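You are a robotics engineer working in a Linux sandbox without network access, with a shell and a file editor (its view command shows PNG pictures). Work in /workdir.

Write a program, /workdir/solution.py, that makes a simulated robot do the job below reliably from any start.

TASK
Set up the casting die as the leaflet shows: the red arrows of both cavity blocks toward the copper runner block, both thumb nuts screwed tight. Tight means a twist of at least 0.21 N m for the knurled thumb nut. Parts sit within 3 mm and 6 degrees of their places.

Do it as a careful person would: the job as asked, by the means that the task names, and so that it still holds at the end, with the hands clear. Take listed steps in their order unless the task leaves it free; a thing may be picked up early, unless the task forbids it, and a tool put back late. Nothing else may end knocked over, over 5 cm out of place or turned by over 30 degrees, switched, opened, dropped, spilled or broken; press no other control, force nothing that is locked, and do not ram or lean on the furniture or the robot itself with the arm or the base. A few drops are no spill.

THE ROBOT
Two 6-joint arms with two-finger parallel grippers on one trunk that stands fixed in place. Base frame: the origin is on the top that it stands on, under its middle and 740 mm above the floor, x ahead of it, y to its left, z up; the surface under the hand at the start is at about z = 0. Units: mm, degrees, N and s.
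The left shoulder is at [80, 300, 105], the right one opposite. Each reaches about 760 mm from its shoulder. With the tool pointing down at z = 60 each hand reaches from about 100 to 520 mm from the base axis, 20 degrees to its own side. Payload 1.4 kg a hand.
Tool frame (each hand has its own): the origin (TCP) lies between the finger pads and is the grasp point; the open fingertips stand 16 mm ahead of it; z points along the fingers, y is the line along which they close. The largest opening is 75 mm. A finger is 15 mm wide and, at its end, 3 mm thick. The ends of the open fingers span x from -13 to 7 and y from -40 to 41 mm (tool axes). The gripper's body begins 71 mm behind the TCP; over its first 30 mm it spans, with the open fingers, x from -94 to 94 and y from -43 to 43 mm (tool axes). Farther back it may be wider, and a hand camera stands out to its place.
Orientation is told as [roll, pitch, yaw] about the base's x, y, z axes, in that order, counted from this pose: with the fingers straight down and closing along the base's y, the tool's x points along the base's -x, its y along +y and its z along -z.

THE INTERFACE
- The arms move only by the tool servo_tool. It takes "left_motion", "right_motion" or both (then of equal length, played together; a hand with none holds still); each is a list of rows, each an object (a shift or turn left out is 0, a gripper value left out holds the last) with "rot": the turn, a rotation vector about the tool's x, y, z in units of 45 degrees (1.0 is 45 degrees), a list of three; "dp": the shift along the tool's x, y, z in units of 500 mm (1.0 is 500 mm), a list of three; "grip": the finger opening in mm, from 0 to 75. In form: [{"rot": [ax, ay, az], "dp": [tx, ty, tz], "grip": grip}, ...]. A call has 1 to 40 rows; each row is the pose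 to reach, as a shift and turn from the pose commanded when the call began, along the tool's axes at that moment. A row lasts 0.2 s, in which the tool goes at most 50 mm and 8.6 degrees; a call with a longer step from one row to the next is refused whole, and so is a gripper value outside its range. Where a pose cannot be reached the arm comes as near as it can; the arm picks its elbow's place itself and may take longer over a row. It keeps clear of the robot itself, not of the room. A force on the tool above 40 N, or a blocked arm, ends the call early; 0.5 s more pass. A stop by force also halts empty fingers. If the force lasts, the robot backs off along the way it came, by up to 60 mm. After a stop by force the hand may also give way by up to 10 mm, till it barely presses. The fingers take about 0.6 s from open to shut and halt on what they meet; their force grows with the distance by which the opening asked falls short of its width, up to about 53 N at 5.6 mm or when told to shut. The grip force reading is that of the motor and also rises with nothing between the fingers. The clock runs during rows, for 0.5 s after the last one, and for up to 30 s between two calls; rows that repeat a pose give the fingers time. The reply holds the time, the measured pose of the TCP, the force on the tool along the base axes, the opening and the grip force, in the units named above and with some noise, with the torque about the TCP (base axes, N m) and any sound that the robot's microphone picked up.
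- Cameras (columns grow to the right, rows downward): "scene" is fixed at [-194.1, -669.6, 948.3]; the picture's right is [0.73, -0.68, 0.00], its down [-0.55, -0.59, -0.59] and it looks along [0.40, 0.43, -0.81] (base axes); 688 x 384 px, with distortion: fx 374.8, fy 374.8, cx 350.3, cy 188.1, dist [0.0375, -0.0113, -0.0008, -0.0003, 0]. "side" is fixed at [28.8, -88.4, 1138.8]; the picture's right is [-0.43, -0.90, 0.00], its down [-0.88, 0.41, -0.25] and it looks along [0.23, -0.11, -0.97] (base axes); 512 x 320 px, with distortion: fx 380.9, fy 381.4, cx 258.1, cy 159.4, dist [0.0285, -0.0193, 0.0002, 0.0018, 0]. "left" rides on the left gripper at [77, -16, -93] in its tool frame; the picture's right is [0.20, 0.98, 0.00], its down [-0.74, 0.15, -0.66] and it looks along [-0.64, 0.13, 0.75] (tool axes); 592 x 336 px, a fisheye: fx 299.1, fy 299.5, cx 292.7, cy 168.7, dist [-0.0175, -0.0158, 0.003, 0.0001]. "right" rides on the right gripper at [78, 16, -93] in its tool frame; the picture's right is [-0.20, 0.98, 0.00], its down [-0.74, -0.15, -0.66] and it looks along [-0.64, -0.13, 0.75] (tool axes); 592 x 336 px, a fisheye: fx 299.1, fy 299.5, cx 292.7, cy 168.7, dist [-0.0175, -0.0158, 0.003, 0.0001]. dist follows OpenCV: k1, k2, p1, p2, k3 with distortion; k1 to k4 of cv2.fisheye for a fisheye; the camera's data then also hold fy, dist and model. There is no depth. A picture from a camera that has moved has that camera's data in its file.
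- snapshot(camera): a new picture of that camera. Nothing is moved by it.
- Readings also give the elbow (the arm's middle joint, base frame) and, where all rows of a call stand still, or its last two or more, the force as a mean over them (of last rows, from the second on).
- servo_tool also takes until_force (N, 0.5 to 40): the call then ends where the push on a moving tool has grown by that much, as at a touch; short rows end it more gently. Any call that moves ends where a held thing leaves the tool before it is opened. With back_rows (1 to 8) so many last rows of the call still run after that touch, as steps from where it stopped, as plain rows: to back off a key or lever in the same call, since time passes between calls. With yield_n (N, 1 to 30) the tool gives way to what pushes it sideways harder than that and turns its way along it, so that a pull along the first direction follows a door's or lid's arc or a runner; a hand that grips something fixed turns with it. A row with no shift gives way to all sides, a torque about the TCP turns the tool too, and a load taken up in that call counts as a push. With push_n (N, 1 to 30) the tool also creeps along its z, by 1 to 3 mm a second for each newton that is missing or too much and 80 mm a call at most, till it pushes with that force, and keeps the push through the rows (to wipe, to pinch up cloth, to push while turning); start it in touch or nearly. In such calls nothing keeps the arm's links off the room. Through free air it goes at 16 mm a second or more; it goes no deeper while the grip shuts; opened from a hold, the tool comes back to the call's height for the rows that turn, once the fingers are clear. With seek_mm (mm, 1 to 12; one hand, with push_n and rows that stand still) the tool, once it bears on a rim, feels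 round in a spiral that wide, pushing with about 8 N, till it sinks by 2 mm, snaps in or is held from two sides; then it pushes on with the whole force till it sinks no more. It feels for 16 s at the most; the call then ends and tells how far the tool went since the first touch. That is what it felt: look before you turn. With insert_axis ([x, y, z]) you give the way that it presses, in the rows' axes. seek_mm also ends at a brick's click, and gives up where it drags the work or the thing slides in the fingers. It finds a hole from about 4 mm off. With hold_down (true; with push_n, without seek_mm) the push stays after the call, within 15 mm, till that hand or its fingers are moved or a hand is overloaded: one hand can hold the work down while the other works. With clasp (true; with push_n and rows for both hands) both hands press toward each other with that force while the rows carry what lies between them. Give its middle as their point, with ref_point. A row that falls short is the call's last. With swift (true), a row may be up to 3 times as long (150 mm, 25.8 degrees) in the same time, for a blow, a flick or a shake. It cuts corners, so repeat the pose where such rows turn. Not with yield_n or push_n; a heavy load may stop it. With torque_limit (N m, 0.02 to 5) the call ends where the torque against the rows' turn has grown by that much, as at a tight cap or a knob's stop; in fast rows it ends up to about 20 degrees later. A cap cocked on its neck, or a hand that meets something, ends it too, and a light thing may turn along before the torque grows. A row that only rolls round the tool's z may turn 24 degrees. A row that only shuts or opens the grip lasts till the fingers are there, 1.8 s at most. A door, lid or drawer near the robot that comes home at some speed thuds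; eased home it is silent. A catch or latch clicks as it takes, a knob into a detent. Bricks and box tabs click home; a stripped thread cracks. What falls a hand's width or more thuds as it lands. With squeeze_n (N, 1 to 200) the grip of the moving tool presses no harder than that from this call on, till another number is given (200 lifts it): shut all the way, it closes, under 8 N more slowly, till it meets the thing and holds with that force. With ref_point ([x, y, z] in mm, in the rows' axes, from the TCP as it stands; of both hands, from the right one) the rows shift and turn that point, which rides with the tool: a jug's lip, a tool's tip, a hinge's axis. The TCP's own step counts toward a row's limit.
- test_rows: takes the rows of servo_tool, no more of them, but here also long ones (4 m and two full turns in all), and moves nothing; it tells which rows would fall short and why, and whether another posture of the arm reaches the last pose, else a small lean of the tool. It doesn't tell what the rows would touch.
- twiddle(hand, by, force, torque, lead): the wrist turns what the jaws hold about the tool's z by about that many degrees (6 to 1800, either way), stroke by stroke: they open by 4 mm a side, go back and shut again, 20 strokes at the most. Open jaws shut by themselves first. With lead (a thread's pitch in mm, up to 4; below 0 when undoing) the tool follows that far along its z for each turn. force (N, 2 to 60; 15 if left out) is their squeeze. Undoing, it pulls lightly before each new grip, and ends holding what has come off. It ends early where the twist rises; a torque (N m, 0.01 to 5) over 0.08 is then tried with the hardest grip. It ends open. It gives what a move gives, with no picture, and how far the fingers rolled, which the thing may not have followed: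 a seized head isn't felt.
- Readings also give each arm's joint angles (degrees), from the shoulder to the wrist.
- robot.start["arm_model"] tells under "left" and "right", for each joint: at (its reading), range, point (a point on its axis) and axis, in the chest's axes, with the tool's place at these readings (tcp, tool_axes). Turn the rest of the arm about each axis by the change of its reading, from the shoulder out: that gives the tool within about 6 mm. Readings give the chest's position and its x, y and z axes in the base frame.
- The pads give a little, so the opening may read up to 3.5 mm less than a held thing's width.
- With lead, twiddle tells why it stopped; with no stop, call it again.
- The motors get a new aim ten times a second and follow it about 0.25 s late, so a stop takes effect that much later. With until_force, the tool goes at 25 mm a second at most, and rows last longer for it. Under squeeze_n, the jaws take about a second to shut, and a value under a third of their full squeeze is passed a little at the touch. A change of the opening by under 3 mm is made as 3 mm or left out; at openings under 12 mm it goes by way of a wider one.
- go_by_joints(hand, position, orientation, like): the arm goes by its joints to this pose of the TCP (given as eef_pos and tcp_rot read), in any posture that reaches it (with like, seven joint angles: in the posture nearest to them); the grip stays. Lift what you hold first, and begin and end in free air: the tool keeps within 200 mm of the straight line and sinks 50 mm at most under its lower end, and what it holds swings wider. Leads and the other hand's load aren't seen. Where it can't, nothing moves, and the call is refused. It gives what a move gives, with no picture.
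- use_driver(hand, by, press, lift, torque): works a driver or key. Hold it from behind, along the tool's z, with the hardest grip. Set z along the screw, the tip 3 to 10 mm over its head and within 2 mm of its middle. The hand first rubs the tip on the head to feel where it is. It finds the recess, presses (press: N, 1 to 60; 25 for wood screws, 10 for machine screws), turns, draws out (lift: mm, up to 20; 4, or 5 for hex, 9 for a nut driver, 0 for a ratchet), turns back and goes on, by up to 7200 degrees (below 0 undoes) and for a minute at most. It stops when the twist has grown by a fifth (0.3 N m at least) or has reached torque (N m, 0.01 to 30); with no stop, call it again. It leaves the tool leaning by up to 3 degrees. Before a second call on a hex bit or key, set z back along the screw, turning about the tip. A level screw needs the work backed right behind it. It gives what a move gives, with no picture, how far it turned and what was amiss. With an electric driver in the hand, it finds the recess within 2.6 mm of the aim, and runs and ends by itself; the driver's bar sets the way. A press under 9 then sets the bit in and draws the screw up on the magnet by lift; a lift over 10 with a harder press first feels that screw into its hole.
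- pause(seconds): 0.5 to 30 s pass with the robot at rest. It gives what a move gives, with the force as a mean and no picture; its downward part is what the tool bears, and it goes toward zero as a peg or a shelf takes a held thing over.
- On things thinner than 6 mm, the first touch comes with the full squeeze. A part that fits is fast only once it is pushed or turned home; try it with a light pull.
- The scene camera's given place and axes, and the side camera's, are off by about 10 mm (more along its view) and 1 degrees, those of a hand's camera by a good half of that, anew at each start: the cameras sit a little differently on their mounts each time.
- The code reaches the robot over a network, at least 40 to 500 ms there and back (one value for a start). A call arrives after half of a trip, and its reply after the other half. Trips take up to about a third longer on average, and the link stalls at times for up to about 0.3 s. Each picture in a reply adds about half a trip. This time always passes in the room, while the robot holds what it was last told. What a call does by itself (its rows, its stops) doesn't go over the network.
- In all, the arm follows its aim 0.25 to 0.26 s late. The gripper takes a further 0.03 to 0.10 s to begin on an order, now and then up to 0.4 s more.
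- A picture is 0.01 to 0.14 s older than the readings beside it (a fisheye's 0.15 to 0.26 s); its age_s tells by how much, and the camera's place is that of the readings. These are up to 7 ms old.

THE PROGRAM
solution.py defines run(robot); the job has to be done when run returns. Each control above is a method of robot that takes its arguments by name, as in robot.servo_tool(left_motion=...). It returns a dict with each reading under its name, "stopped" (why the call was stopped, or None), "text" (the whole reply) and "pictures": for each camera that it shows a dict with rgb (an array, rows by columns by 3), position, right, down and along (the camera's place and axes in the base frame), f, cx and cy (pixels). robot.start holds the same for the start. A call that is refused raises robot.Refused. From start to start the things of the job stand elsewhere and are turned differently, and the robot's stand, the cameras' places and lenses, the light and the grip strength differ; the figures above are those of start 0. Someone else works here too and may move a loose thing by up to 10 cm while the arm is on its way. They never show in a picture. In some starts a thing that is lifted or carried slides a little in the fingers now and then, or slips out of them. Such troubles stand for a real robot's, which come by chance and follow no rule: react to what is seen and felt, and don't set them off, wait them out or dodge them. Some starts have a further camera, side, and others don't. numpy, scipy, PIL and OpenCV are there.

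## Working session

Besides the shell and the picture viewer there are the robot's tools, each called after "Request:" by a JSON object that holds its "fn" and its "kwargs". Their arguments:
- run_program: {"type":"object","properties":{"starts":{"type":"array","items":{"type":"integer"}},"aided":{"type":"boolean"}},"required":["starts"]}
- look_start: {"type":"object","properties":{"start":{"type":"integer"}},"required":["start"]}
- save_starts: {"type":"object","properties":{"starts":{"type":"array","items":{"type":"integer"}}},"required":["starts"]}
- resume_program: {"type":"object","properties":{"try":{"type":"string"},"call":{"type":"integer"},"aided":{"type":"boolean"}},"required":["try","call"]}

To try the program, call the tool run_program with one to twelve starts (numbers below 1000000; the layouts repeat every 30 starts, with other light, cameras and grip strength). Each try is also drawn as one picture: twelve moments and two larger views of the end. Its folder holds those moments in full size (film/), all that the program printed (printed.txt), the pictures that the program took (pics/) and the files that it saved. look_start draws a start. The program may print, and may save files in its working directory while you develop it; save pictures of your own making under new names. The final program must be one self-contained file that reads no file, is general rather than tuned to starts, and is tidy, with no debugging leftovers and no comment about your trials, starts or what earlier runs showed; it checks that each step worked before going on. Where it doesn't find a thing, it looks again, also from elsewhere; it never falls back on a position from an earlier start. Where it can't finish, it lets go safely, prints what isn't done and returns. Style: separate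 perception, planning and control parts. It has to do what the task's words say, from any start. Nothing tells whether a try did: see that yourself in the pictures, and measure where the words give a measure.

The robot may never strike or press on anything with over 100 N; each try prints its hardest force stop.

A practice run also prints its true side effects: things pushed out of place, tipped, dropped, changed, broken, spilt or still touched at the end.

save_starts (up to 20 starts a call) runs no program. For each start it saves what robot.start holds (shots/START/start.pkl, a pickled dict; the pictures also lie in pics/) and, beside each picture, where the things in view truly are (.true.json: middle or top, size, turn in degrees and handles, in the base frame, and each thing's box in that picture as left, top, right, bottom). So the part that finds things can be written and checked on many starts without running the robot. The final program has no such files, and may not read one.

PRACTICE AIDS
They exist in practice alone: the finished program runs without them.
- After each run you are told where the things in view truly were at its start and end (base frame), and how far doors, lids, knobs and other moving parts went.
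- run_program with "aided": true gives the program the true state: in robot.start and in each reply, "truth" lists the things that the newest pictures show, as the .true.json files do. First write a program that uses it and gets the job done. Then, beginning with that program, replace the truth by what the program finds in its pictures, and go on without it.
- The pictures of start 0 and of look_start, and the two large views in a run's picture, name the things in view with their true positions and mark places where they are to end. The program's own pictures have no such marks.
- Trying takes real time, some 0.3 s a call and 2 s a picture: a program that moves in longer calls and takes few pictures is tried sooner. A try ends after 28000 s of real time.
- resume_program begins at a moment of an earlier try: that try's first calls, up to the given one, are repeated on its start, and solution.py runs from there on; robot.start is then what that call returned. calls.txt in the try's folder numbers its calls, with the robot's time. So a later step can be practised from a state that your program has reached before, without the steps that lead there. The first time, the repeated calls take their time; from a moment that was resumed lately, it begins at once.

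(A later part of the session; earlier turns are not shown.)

View /workdir/v/f.png

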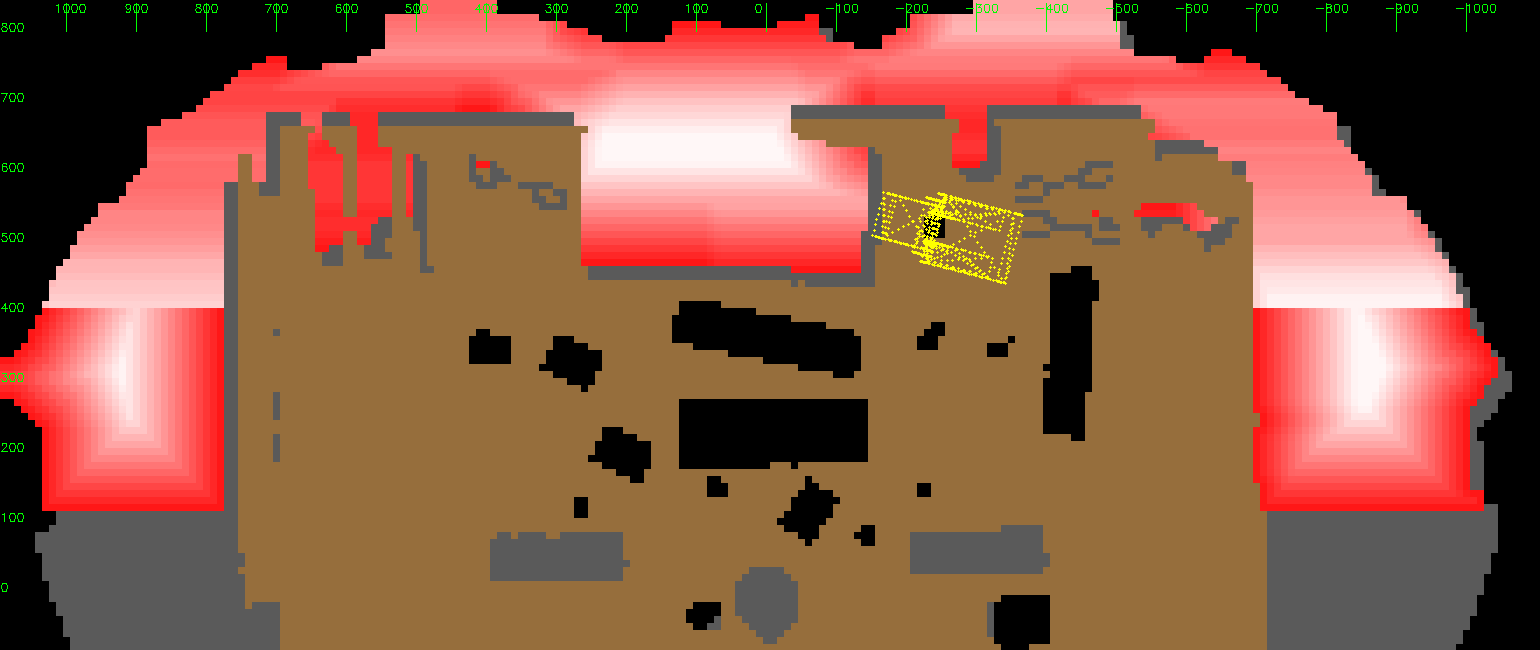

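```bash
cd /workdir; ls; cat src/39_bench.py
```

```text
__pycache__
build.py
bundle0.py
dev
e1.py
e2.py
e3.py
e4.py
e5.py
e6.py
e7.py
ed.py
geo0.py
kin0.py
lib0.py
lib1.py
lint.py
pics
res.sh
runs
shots
sol.py
solution.py
src
src_042
src_043
src_045
src_047
src_048
src_049
src_050
src_051
src_052
src_pre_planner
start0
t1.py
t10.py
t100.py
t101.py
t102.py
t11.py
t12.py
t13.py
t14.py
t15.py
t16.py
t17.py
t18.py
t19.py
t2.py
t20.out
t20.py
t21.py
t22.py
t23.py
t24.py
t25.py
t26.py
t27.py
t28.py
t29.py
t3.py
t30.py
t31.py
t32.py
t33.py
t34.py
t35.py
t36.py
t37.py
t38.py
t39.py
t4.py
t40.py
t41.py
t42.py
t43.py
t44.py
t45.py
t46.py
t47.py
t48.py
t49.py
t5.py
t50.py
t51.py
t52.py
t53.py
t54.py
t55.py
t56.py
t57.py
t58.py
t59.py
t6.py
t60.py
t61.out
t61.py
t62.py
t63.py
t64.py
t65.py
t66.py
t67.py
t68.py
t69.py
t7.py
t70.py
t71.py
t72.py
t73.py
t74.py
t75.py
t76.py
t77.py
t78.py
t79.py
t8.py
t80.out
t80.py
t81.py
t82.out
t82.py
t83.py
t84.py
t85.py
t86.py
t87.py
t88.py
t89.py
t9.py
t90.py
t91.py
t92.py
t93.py
t94.py
t95.py
t96.py
t97.py
t98.py
t99.py
t_list.py
tl.py
tools_montage.py
v
vis0.py
class Bench:
    """A map of where the bench's wood shows, and of where something stands that is not followed."""

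    CELL = 10.0

    def __init__(self):
        self.xs, self.ys = np.arange(-250, 850, self.CELL), np.arange(-1100, 1100, self.CELL)
        self.cells = np.stack(np.meshgrid(self.xs, self.ys, [0.0], indexing="ij"), axis=-1)[:, :, 0]
        self.wood = np.zeros(self.cells.shape[:2], bool)
        self.other, self.top = np.zeros_like(self.wood), np.zeros_like(self.wood)
        self.heights = np.zeros(self.wood.shape)
        self.ahead, self.right, self.left = 450.0, -420.0, 420.0

    def forget(self):
        self.wood[:] = self.other[:] = False

    def take(self, picture, eyes):
        camera = inverse(eyes.world.camera(picture.side)[0])
        covered = picture.blind | eyes.covered(picture, eyes.world.bodies)
        covered = cv2.dilate(covered.astype(np.uint8), np.ones((3, 3))) > 0
        wood = cv2.medianBlur(picture.colours["wood"].astype(np.uint8), 5) > 0
        points = apply(camera, self.cells)
        pixels = picture.project(points)
        seen = (np.linalg.norm(points, axis=2) < 620) & ~picture.lookup(covered, pixels)
        self.wood |= seen & picture.lookup(wood, pixels)
        self.other |= seen & ~picture.lookup(wood, pixels)
        self.top = cv2.morphologyEx(self.wood.astype(np.uint8), cv2.MORPH_OPEN, np.ones((3, 3))) > 0
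        if self.top.any():
            x, y, _ = self.cells[self.top].T
            self.ahead = max(np.percentile(x, 99.5), 450)
            self.right, self.left = min(np.percentile(y, 0.3), -420), max(np.percentile(y, 99.7), 420)

    def find_clutter(self, world):
        """Gives what is neither wood nor followed a height; the wider it is, the higher it may be.

        Its front may lean back, but its sides are taken to be upright.
        """
        clutter = self.other & ~self.wood
        for foot, reach in [(chain.foot, (60, 125)) for chain in world.chains.values()] + [(np.zeros(3), (70, 70))]:
            clutter &= np.any(np.abs(self.cells - foot)[..., :2] > reach, axis=2)
        clutter[self.xs < 100] = False
        clutter = cv2.morphologyEx(clutter.astype(np.uint8), cv2.MORPH_OPEN, np.ones((2, 2)))
        clutter = cv2.morphologyEx(clutter, cv2.MORPH_CLOSE, np.ones((4, 4))) * (clutter | ~self.top)
        depth = cv2.distanceTransform(clutter, cv2.DIST_L2, 3) * self.CELL
        depth = np.where(self.cells[..., 0] > 400, cv2.dilate(depth, np.ones((1, 25))), depth)
        self.heights = np.where(clutter, np.minimum(10 + 2.2 * depth, 330), 0)

    def index(self, points):
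        return tuple(np.round((points[..., axis] - values[0]) / self.CELL).astype(int).clip(0, len(values) - 1)
                     for axis, values in enumerate((self.xs, self.ys)))

    def room(self, points):
        """How far points are from the walls behind and beside the bench, and from unknown things on it."""
        heights = self.heights[self.index(points)]
        over = np.where(heights > 0, points[:, 2] - heights, np.inf)
        return min(over.min(), self.ahead - points[:, 0].max() + 10, points[:, 1].min() - self.right + 10,
                   self.left - points[:, 1].max() + 10)

    def bare(self, radius):
        """The places round which the wood shows for so far."""
        wood = cv2.morphologyEx(self.wood.astype(np.uint8), cv2.MORPH_CLOSE, np.ones((2, 2)))
        return self.cells[cv2.distanceTransform(wood, cv2.DIST_L2, 3) * self.CELL > radius]
```

```bash
cd /workdir; cat src/50_space.py; wc -l src/*.py
```

```text
# ======================================================================================
# Planning: free space
# ======================================================================================

MAST = mast_shape()
ROOMY = 25.0
LINK_RADIUS = 42.0
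LINK_FLANKS = LINK_RADIUS * np.array([[1, 0, 0], [0, 1, 0], [0, -1, 0], [0, 0, -1]])
HIGH_POSTURE = np.array([0.0, -5, 85, 80, 90, 0])


def raised(joints, share):
    return joints + (HIGH_POSTURE - joints) * share * np.array([0, 1, 1, 1, 1, 0])


def distance_between(shape, pose, other, other_pose):
    relative = inverse(other_pose) @ pose
    return min(other.nearest(apply(relative, shape.probes), ROOMY),
               shape.nearest(apply(inverse(relative), other.probes), ROOMY))


class Space:
    """What stands in one arm's way at the moment."""

    def __init__(self, world, bench, side, without=None, parked=None):
        """The body `without` is left out; with `parked`, the other arm is taken to be in its posture there."""
        self.world, self.bench, self.side, self.chain = world, bench, side, world.chains[side]
        self.things = [(body.kind.shape, world.pose(body))
                       for body in world.bodies if body.parent != side and body is not without]
        other = opposite(side)
        posture = parked[other] if parked else world.postures[other][0]
        self.things.append((hand_shape(OPEN), world.true_forward(other, posture)[0]))
        self.other_spine = world.chains[other].spine(posture)
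        self.middles = np.array([apply(pose, np.mean(shape.bounds, axis=0)) for shape, pose in self.things])
        self.radii = np.array([length(np.ptp(shape.bounds, axis=0)) / 2 for shape, _ in self.things])

    def room_of(self, shape, pose):
        """How far a shape is from everything but the bench's top."""
        points = apply(pose, shape.probes)
        room = min(self.world.trunk.nearest(points, ROOMY), self.bench.room(points),
                   cdist(points[::3], self.other_spine).min() - LINK_RADIUS)
        for index in np.flatnonzero(cdist(self.middles, points[::3]).min(axis=1) < self.radii + ROOMY):
            room = min(room, distance_between(shape, pose, *self.things[index]))
        return room

    def room(self, joints, gap, load=None):
        """The room round the arm, its hand and its load (a shape and its pose in the hand), and the room below them."""
        tool = self.world.true_forward(self.side, joints)[0]
        spine, hand = self.chain.spine(joints), hand_shape(2 * round(gap / 2))
        flanks = (spine[2:, None] + LINK_FLANKS).reshape(-1, 3)
        room = min(self.bench.room(flanks), cdist(spine, self.other_spine).min() - 2 * LINK_RADIUS,
                   MAST.nearest(spine, 2 * LINK_RADIUS) - LINK_RADIUS + 10)
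        below = np.inf
        for shape, pose in [(hand, tool)] + ([(load[0], tool @ load[1])] if load else []):
            room = min(room, self.room_of(shape, pose),
                       shape.nearest(apply(inverse(pose), spine[:7]), 2 * LINK_RADIUS) - LINK_RADIUS + 12)
            below = min(below, apply(pose, shape.corners)[:, 2].min())
        return room, below

    def room_along(self, corners, gap, load, enough):
        """The least room on the straight ways between postures; near both ends less is needed."""
        path = np.vstack([corners[:1]] + [self.chain.steps(a, b, 22) for a, b in zip(corners, corners[1:])])
        places = np.array([self.chain.pose(joints)[:3, 3] for joints in path])
        turned = np.minimum(np.abs(path - path[0]).max(axis=1), np.abs(path - path[-1]).max(axis=1))
        away = np.maximum(cdist(places, places[[0, -1]]).min(axis=1), turned)
        least = ROOMY
        for index in np.random.default_rng(0).permutation(np.arange(1, len(path) - 1)):
            least = min(least, min(self.room(path[index], gap, load)) + max(0, 16 - away[index] / 3))
            if least < enough:
                break
        return least

    def route(self, start, end, gap, load=None, passes=None):
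        """Postures that lead from one to another in free air, the lowest way first; None if there is none.

        `passes` tells whether the robot would go by such postures.
        """
        best_room, best, refusals = -np.inf, [], 0

        def detours():
            yield []
            for shares in sorted(itertools.product((0.12, 0.3, 0.6, 1.0), repeat=2), key=sum):
                yield [raised(start, shares[0]), raised(end, shares[1])]
            random = np.random.default_rng(0)
            for count in range(500):
                first, along, last = random.random(3)
                corners = np.array([raised(start, first), raised(start + (end - start) * along, 1), raised(end, last)])
                if count > 60 and count % 3 and len(best) == 3:
                    corners = best
                sizes = random.choice((0, 0.3, 1), (3, 1)) * (15, 15, 15, 10, 5, 40)
                yield np.clip(corners + random.normal(size=(3, 6)) * sizes, *(self.chain.limits + (6, -6)).T)

        for detour in detours():
            if len(detour) == 3 and len(best) < 3 and best_room <= 3:
                best_room = -np.inf
            room = self.room_along([start, *detour, end], gap, load, best_room)
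            if room > max(best_room, 3) and passes and not passes([*detour, end]):
                refusals += 1
            elif room > best_room:
                best_room, best = room, detour
            if best_room > 18 or (best_room > 12 and len(detour) > 2) or refusals > 30:
                break
        return [*best, end] if best_room > 3 else None
    46 src/00_head.py
    86 src/10_geometry.py
    90 src/20_chain.py
   261 src/22_shapes.py
    83 src/24_kinds.py
    93 src/26_die.py
    98 src/30_picture.py
   138 src/32_match.py
   260 src/34_world.py
   123 src/36_finder.py
   369 src/38_eyes.py
    62 src/39_bench.py
   103 src/50_space.py
   417 src/52_planner.py
   194 src/60_arm.py
   189 src/62_hand.py
    94 src/64_fitting.py
   134 src/66_screwing.py
   177 src/68_scout.py
   174 src/70_job.py
  3191 total
```

```bash
cd /workdir; cat src/52_planner.py
```

```text
# ======================================================================================
# Planning: grasps
# ======================================================================================

PITCHES = (0, -10, 10, -20, 20, -30, 30, -37, 37, -42)
MOST_SLANT = 38.0
FINGERTIP_ENDS = np.array([-4.4, 6.7])    # along the tool's x


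def toppled(pose):
    return 20 < tilt_of(pose)


def next_rests(kind, pose):
    """The rests that one turn brings a toppled body to, on its way to stand."""
    return kind.sides if tilt_of(pose) > 135 else [STANDING]


def grasp_of(kind, closing, pitch, lean=0.0):
    """The tool's pose in a standing body's frame. A pitched hand holds it higher, by as much as the fingertips dip."""
    dip = heading(abs(pitch)) @ (kind.bite, FINGERTIP_ENDS[1]) - kind.bite
    return (shift(z=kind.grip_height + max(dip - 0.5, 0)) @ turn(z=closing) @ turn(x=lean) @ tool_attitude(0, pitch)
            @ shift(z=kind.bite - FINGERTIP))


def turning_grasp(kind, closing, pitch):
    """A grasp in which a body can be turned over: the fingertips keep off every side that it may lie on."""
    attitude = tool_attitude(closing, pitch)
    point = np.array([0, 0, kind.grip_height]) if kind.round else kind.middle
    across, ahead = attitude[:3, 0], attitude[:3, 2]
    to_sides = np.array(kind.size) / 2 - np.sign(ahead) * (point - kind.middle) - 2

    def bite(aside):
        ends = np.outer(aside + FINGERTIP_ENDS, across * np.sign(ahead)).max(axis=0)
        return min(kind.bite, *((to_sides - ends)[abs(ahead) > 0.1] / abs(ahead[abs(ahead) > 0.1])))

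    aside = max((-1.15, -3.3, 1.0), key=bite)
    return shift(*point) @ attitude @ shift(aside, 0, bite(aside) - FINGERTIP)


def closings_of(kind):
    return np.arange(0, kind.period, 90) if not kind.round and kind.size[0] < OPEN - 5 else kind.closings


# The grasps to choose from, each with a cost of its own and the least that its slant will add to that.

@lru_cache
def fitting_grasps(kind):
    return [(grasp_of(kind, closing, pitch), 0.0, abs(pitch) / 12)
            for pitch, closing in itertools.product(PITCHES[:1 if kind is NUT else None], kind.closings)]


@lru_cache
def plain_grasps(kind):
    return [(grasp_of(kind, closing, pitch), 3.0 * (closing not in kind.closings), abs(pitch) / 12)
            for pitch, closing in itertools.product(PITCHES, closings_of(kind))]


@lru_cache
def awkward_grasps(kind):
    """Grasps that are steeply pitched or not square to the body, for one that can't be reached otherwise."""
    askew = itertools.product((0,) if kind.round else (0, 15, -15), (0, 12, -12))
    grasps = [(grasp_of(kind, closing + twist, pitch, lean), (abs(twist) + abs(lean)) / 6, abs(pitch) / 12)
              for (twist, lean), pitch, closing in itertools.product(askew, PITCHES + (42, -46, 46), closings_of(kind))]
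    return [each for each in grasps if width_across(kind, each[0]) < OPEN - 5]


@lru_cache
def turning_grasps(kind):
    pitches = [pitch for pitch in np.arange(-180, 180, 7.5) if abs(pitch) <= 90 or not kind.reversible]
    return [(turning_grasp(kind, closing, pitch), 3.0 * (closing not in kind.closings), 0.0)
            for pitch, closing in itertools.product(sorted(pitches, key=abs), closings_of(kind))]


def pinches(kind, pose):
    """Grasps deep down and across a body in any way. They only serve to take it out of a corner."""
    upright = abs(pose[2, 2]) > 0.7
    yaws = [0] if upright and kind.round else np.arange(0, 360, 22.5)
    grasps = []
    for pitch, yaw in itertools.product((0, -15, 15, -30, 30, -42), yaws):
        level = inverse(pose) @ turn(z=yaw + yaw_of(pose if upright else pose @ turn(y=90)))
        corners = apply(inverse(level), kind.shape.corners)
        low, high = corners.min(axis=0), corners.max(axis=0)
        cos, sin = heading(abs(pitch))
        bite = ((high[2] - low[2]) / 2 - 3 - np.ptp(FINGERTIP_ENDS) / 2 * sin) / cos
        grasp = (level @ shift(*(low + high) / 2) @ tool_attitude(0, pitch)
                 @ shift(-FINGERTIP_ENDS.mean(), 0, bite - FINGERTIP))
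        if bite > 1.5 and high[1] - low[1] < OPEN - 5:
            grasps.append((grasp, abs((yaw + 45) % 90 - 45) / 3, abs(pitch) / 12))
    return grasps


def skew_of(kind, grasp):
    """By how much the line along which the fingers close is not square to the body's sides."""
    line = np.abs(grasp[:2, 1])
    return np.arccos(min(length(line) if kind.round else line.max(), 1)) / RAD


def width_across(kind, grasp):
    skew = skew_of(kind, grasp)
    if skew > 20:
        return np.ptp(kind.shape.corners @ grasp[:3, 1])
    cos, sin = heading(skew)
    return (kind.size[np.abs(grasp[:2, 1]).argmax()] + np.ptp(FINGERTIP_ENDS) * sin) / cos


def fingertips(tool):
    return apply(tool, [(x, 0, FINGERTIP) for x in FINGERTIP_ENDS])


def depth_of(kind, pose, grasp):
    """How far the fingertips reach below a body's top."""
    return apply(pose, kind.shape.corners)[:, 2].max() - fingertips(pose @ grasp)[:, 2].min()


def lift_for(kind, pose, grasp):
    return max(42.0 if kind is PILLAR else 32.0, depth_of(kind, pose, grasp) + 14)


def tipped(kind, pose, grasp):
    """The pose in which a body is let go of: short of its rest, if that spares the hand a steep slant."""
    tool = pose @ grasp
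    slant = np.arctan2(tool[2, 0], -tool[2, 2]) / RAD
    spared = np.clip(slant - np.clip(slant, -MOST_SLANT, MOST_SLANT), -kind.tipping, kind.tipping)
    return kind.on_floor(tool @ turn(y=-spared) @ inverse(grasp)) if spared else pose


# ======================================================================================
# Planning: moves
# ======================================================================================


@dataclass
class Move:
    """A body's way to a goal in one grip."""
    body: Body
    side: str
    grasp: np.ndarray            # the tool's pose in the body's frame
    goal: np.ndarray
    spin: np.ndarray             # the turn at the goal that makes no difference to the body's looks
    opening: float
    seat: Seat
    cost: float = 0.0
    strain: float = 0.0          # the part of the cost that falls at the goal
    postures: tuple = ()         # the arm's, at both ends

    @property
    def width(self):
        return width_across(self.body.kind, self.grasp)

    @property
    def askew(self):
        return skew_of(self.body.kind, self.grasp) > 3

    def holds_at(self, gap):
        """Whether fingers that have closed to this gap hold the body; one that is taken askew may turn in them."""
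        least, most = (min(self.body.kind.size), self.width + 2) if self.askew else (self.width, self.width)
        return least - 4.5 < gap < most + 2


def cheapest(moves):
    return min(filter(None, moves), key=lambda move: move.cost, default=None)


class Planner:
    """Chooses the arm and the grasp for each part, and free places where a part can change hands.

    `hampering(side, joints, gap)` tells what the robot's guard against meeting itself costs at a posture.
    """

    def __init__(self, world, bench, parked, hampering):
        self.world, self.bench, self.parked, self.hampering = world, bench, parked, hampering
        self.notes = {side: [] for side in SIDES}
        self.known = {}

    def note(self, side, joints, cost):
        """Keeps in mind that there was a trouble at a posture."""
        self.notes[side].append((joints, cost))

    def noted(self, side, joints):
        return sum(cost for other, cost in self.notes[side] if np.abs(other - joints).max() < 3.5)

    def toll(self, side, joints, gap):
        """What the guard and earlier troubles add to a posture's cost."""
        noted = self.noted(side, joints)
        return noted if noted == np.inf else noted + self.hampering(side, joints, gap)

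    def recall(self, key, work):
        """Works a thing out only once while a move is being chosen."""
            self.known[key] = work()

    def effort(self, space, tools, gap):
        """What it costs to bring the hand through these poses, and the postures at both ends; inf if it can't."""
        postures = []
        for tool in tools:
            postures.append(self.world.solve(space.side, tool, postures[-1] if postures else None, margin=4.5))
            if postures[-1] is None:
                return np.inf, ()
        ends, cramp = (postures[0], postures[-1]), 0.0
        for joints in ends:
            room, below = space.room(joints, gap)
            if min(room, below) < 1.5:
                return np.inf, ()
            cramp = max(cramp, 12 / room + max(0, 5 - below) / 2 + max(0, 12 - space.chain.slack(joints)) ** 2 / 30)
        joints, tool = postures[0], tools[0]
        reach = space.chain.radius(tool[:3, 3]) / 200 + max(0, 74 - joints[2]) / 5 + max(0, joints[2] - 120) ** 2 / 100
        return cramp + reach + (180 - tilt_of(tool)) / 24 + abs(tool[2, 1]) * 15 + abs(joints[5]) / 200, ends

    def best_way(self, body, side, grasps, gap, pose, seat=None, leaving=False):
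        """Of like grasps, the cheapest for taking a body at a pose or `leaving` it there: cost, posture and grasp."""
        def tools(grasp):
            if seat:
                return [pose @ shift(*point) @ grasp for point in [(0, 0, 0), *seat.lane[::-1]]]
            tool = (tipped(body.kind, pose, grasp) if leaving else pose) @ grasp
            return [tool, shift(z=lift_for(body.kind, pose, grasp)) @ tool]

        def choose():
            space = self.recall((body, side), lambda: Space(self.world, self.bench, side, body, self.parked))
            options = [(*self.effort(space, tools(grasp), gap), grasp) for grasp in grasps
                       if abs((pose @ grasp)[2, 1]) < 0.25 and (pose @ grasp)[2, 2] < (-0.45 if leaving else -0.66)]
            best = (np.inf, None, None)
            for cost, ends, grasp in sorted(options, key=lambda option: option[0]):
                for joints in ends:
                    cost += self.toll(side, joints, gap) if cost < best[0] else 0
                if cost < best[0]:
                    best = (cost, ends[0], grasp)
            return best

        return self.recall((body, side, grasps[0].tobytes(), gap, pose.tobytes(), seat, leaving), choose)

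    def direct(self, body, pose, goal, grasps, seat=None):
        """The best move that takes a body from a pose to a goal in one of these grasps, or None."""
        kind, best = body.kind, None
        for side in sorted(SIDES, key=lambda side: self.world.chains[side].radius(pose[:3, 3])):
            for spare, (grasp, cost, slant) in itertools.product((20, 11), grasps):
                cost, bound = cost + (spare < 20), best.cost if best else np.inf
                if cost + slant + 3 > bound:
                    continue
                width, alike = width_across(kind, grasp), kind.spins @ grasp
                opening = min(width + spare, OPEN)
                taking, start, take = self.best_way(body, side, alike, opening, pose)
                if cost + taking + 1.5 < bound:
                    strain, end, leave = self.best_way(body, side, alike, width + 10, goal, seat, leaving=True)
                    if cost + taking + strain < bound:
                        best = Move(body, side, take, goal, leave @ inverse(take), opening, seat,
                                    cost + taking + strain, strain, (start, end))
        return best

    def to_seat(self, body, pose, seat):
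        """The move that takes a body from a pose straight to a seat, or None. Only a pillar need not stand for it."""
        if toppled(pose) and body.kind is not PILLAR:
            return None
        grasps = (turning_grasps if toppled(pose) else fitting_grasps)(body.kind)
        return self.direct(body, pose, self.world.goal_of(seat), grasps, seat)

    def free_places(self, body, toward, count):
        """Places on the bare bench with room round them, those near a point first."""
        reach = length(body.kind.size) / 2
        places = self.bench.bare(reach + 15)[:, :2]
        others = np.vstack([apply(self.world.pose(other), other.kind.shape.probes)
                            for other in self.world.bodies if other is not body] + [self.world.trunk.probes])
        places = places[places[:, 0] > 60]
        room = KDTree(others[:, :2]).query(places)[0] - reach
        places, room = places[room > 18], room[room > 18]
        chosen = []
        for index in np.argsort(np.linalg.norm(places - toward[:2], axis=1) - 4 * np.minimum(room, 45)):
            if len(chosen) < count and all(length(places[index] - other) > 45 for other in chosen):
                chosen.append(places[index])
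        return chosen

    def poses_at(self, kind, rest, place):
        """The poses in which a body may be laid on a place in one of its rests."""
        ahead = self.world.chains["left" if place[1] > 0 else "right"].bearing(place)
        yaws = np.arange(0, 360, 90) if any(rest) else [0] if kind.round else np.arange(0, kind.period, 45)
        return [kind.resting(rest, *place[:2], ahead + yaw) for yaw in yaws]

    def sites(self, body, rests, toward, count):
        return (self.poses_at(body.kind, rest, place)
                for rest in rests for place in self.free_places(body, toward, count))

    def via(self, body, grasps, sites, onward):
        """The best move to the first of these sites that will do; `onward` tells what is left to pay after a move."""
        for site in sites:
            moves = [self.direct(body, self.world.pose(body), goal, grasps) for goal in site]
            move = cheapest(replace(move, cost=move.cost + onward(move)) for move in moves if move)
            if move and move.cost < np.inf:
                return move
        return None

    def relay(self, body, seat, grasps, most_strain=np.inf, rest=STANDING):
        """A move to a free place from which the body can be taken to its seat, or None."""
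        def onward(first):
            second = self.to_seat(body, first.goal, seat)
            return second.cost if second and second.strain < most_strain else np.inf

        toward = np.array([230.0, (self.world.pose(body)[1, 3] + 2 * self.world.goal_of(seat)[1, 3]) / 3])
        return self.via(body, grasps, self.sites(body, [rest], toward, 14), onward)

    def beside(self, body):
        """A handy point for the arm on a body's side of the bench."""
        return np.array([280.0, np.clip(self.world.pose(body)[1, 3], -450, 450)])

    def aside(self, body, grasps, away=40, rests=(STANDING,)):
        """A move that sets a body on a free place some way from where it is, or None."""
        def onward(move):
            return 0 if move.strain < 12 and length((move.goal - self.world.pose(body))[:2, 3]) >= away else np.inf

        return self.via(body, grasps, self.sites(body, rests, self.beside(body), 8), onward)

    def turning_cost(self, move):
        """What it costs to turn a body nearer to upright on the place where a move leaves it."""
        kind, place = move.body.kind, apply(move.goal, move.body.kind.middle)
        if not toppled(move.goal):
            return 0.0
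        turns = (self.direct(move.body, move.goal, goal, turning_grasps(kind))
                 for rest in next_rests(kind, move.goal) for goal in self.poses_at(kind, rest, place))
        return min((each.cost for each in turns if each), default=np.inf)

    def righting(self, body, seat):
        """A move that turns a toppled body nearer to upright, or else lays it so that the next move can; or None."""
        kind, grasps, rests = body.kind, turning_grasps(body.kind), next_rests(body.kind, self.world.pose(body))
        if kind is PILLAR:
            return self.relay(body, seat, grasps, rest=kind.rests[0])
        return (self.aside(body, grasps, 0, rests)
                or self.via(body, grasps, self.sites(body, rests, self.world.middle(body), 1), lambda move: 0)
                or self.via(body, grasps, self.sites(body, kind.rests[1:], self.beside(body), 8), self.turning_cost))

    def set_down(self, body, side, taken_from):
        """A move that sets a held body on a free place, or else back where it was taken from.

        If it has slid far up between the fingers, it is let go of just above that place.
        """
        self.known = {}
        kind, tool = body.kind, self.world.pose(side)
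        grasp = inverse(self.world.pose(body)) @ tool
        gap, moves = width_across(kind, grasp) + 10, []
        sites = self.sites(body, dict.fromkeys([STANDING, *kind.rests]), tool[:3, 3], 25)
        for site in itertools.chain(sites, [[taken_from]]):
            for goal in site:
                goal = shift(z=np.clip(2.5 - fingertips(goal @ grasp)[:, 2].min(), 0, 8)) @ goal
                cost, _, leave = self.best_way(body, side, kind.spins @ grasp, gap, goal, leaving=True)
                if cost < np.inf:
                    moves.append(Move(body, side, grasp, goal, leave @ inverse(grasp), OPEN, None, cost))
            if moves and cheapest(moves).cost < 14:
                break
        if not moves:
            raise Trouble(f"there is no place to set the {kind.name} down")
        return cheapest(moves)

    def neighbours(self, body, within):
        """The loose bodies near a body, the nearest first."""
        surface = KDTree(apply(self.world.pose(body), body.kind.shape.probes))
        gaps = {other: surface.query(apply(self.world.pose(other), other.kind.shape.probes))[0].min()
                for other in self.world.bodies if other is not body and other.kind in LOOSE and not other.fitted}
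        return sorted((other for other in gaps if gaps[other] < within), key=gaps.get)

    def out_of_the_way(self, body):
        return self.aside(body, (turning_grasps if toppled(self.world.pose(body)) else plain_grasps)(body.kind))

    def out_of_a_corner(self, body):
        """A move to a free place for a body that the usual grasps don't get at, or None."""
        kind, pose = body.kind, self.world.pose(body)
        sites = self.sites(body, kind.rests, self.beside(body), 8)
        return (not toppled(pose) and self.aside(body, awkward_grasps(kind))
                or self.via(body, pinches(kind, pose), sites, self.turning_cost))

    def transfer(self, pillar, seat, direct):
        """A move of the fitted pillar to the free seat, if the loose one gets to the other seat much more easily."""
        pose, fitted = self.world.pose(pillar), [body for body in self.world.of_kind(PILLAR) if body.fitted]
        if not fitted or (direct and direct.cost < 9):
            return None
        move = self.to_seat(fitted[0], self.world.pose(fitted[0]), seat)
        if move and direct:
            refill = self.to_seat(pillar, pose, replace(seat, x=-seat.x))
            return move if refill and refill.cost < direct.cost and move.strain < direct.strain - 2 else None
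        return move

    def toward(self, body, seat, direct):
        """The next move of a body toward a seat: the direct one, unless the arm would work under needless strain."""
        kind, goal = body.kind, self.world.goal_of(seat)
        if toppled(self.world.pose(body)):
            return direct or self.righting(body, seat)
        for rider in self.neighbours(body, 25) if kind is PLATE else []:
            if self.world.bottom(rider) > PLATE.size[2] / 2:
                return self.out_of_the_way(rider) or self.out_of_a_corner(rider)
        if kind is PILLAR:
            return self.transfer(body, seat, direct) or direct or self.relay(body, seat, plain_grasps(kind))
        easiest = direct and self.to_seat(body, goal, seat)
        if direct and (not easiest or direct.strain < easiest.strain + 3):
            return direct
        return self.relay(body, seat, plain_grasps(kind), direct.strain - 2 if direct else np.inf) or direct

    def next_move(self, bodies, seats):
        """The next move toward filling one of these seats with one of these bodies."""
        self.known = {}
        direct = {(body, seat): self.to_seat(body, self.world.pose(body), seat)
                  for body, seat in itertools.product(bodies, seats)}

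        def cost(pair):
            way = length((self.world.pose(pair[0]) - self.world.goal_of(pair[1]))[:3, 3])
            return direct[pair].cost if direct[pair] else 22 + way / 100

        pairs = min((list(zip(bodies, order)) for order in itertools.permutations(seats, len(bodies))),
                    key=lambda pairs: sum(map(cost, pairs)))
        ranked = sorted(direct, key=lambda pair: (pair not in pairs, cost(pair)))
        moves = itertools.chain(
            (self.toward(*pair, direct[pair]) for pair in ranked),
            (self.out_of_the_way(neighbour) for body in bodies for neighbour in self.neighbours(body, 20)),
            map(self.out_of_a_corner, bodies),
            (self.out_of_the_way(neighbour) for body in bodies for neighbour in self.neighbours(body, 60)))
        move = next(filter(None, moves), None)
        if not move:
            self.notes = {side: [] for side in SIDES}
            raise Baffled(f"no way is found to take the {bodies[0].kind.name} to its place", bodies[0])
        return move
```

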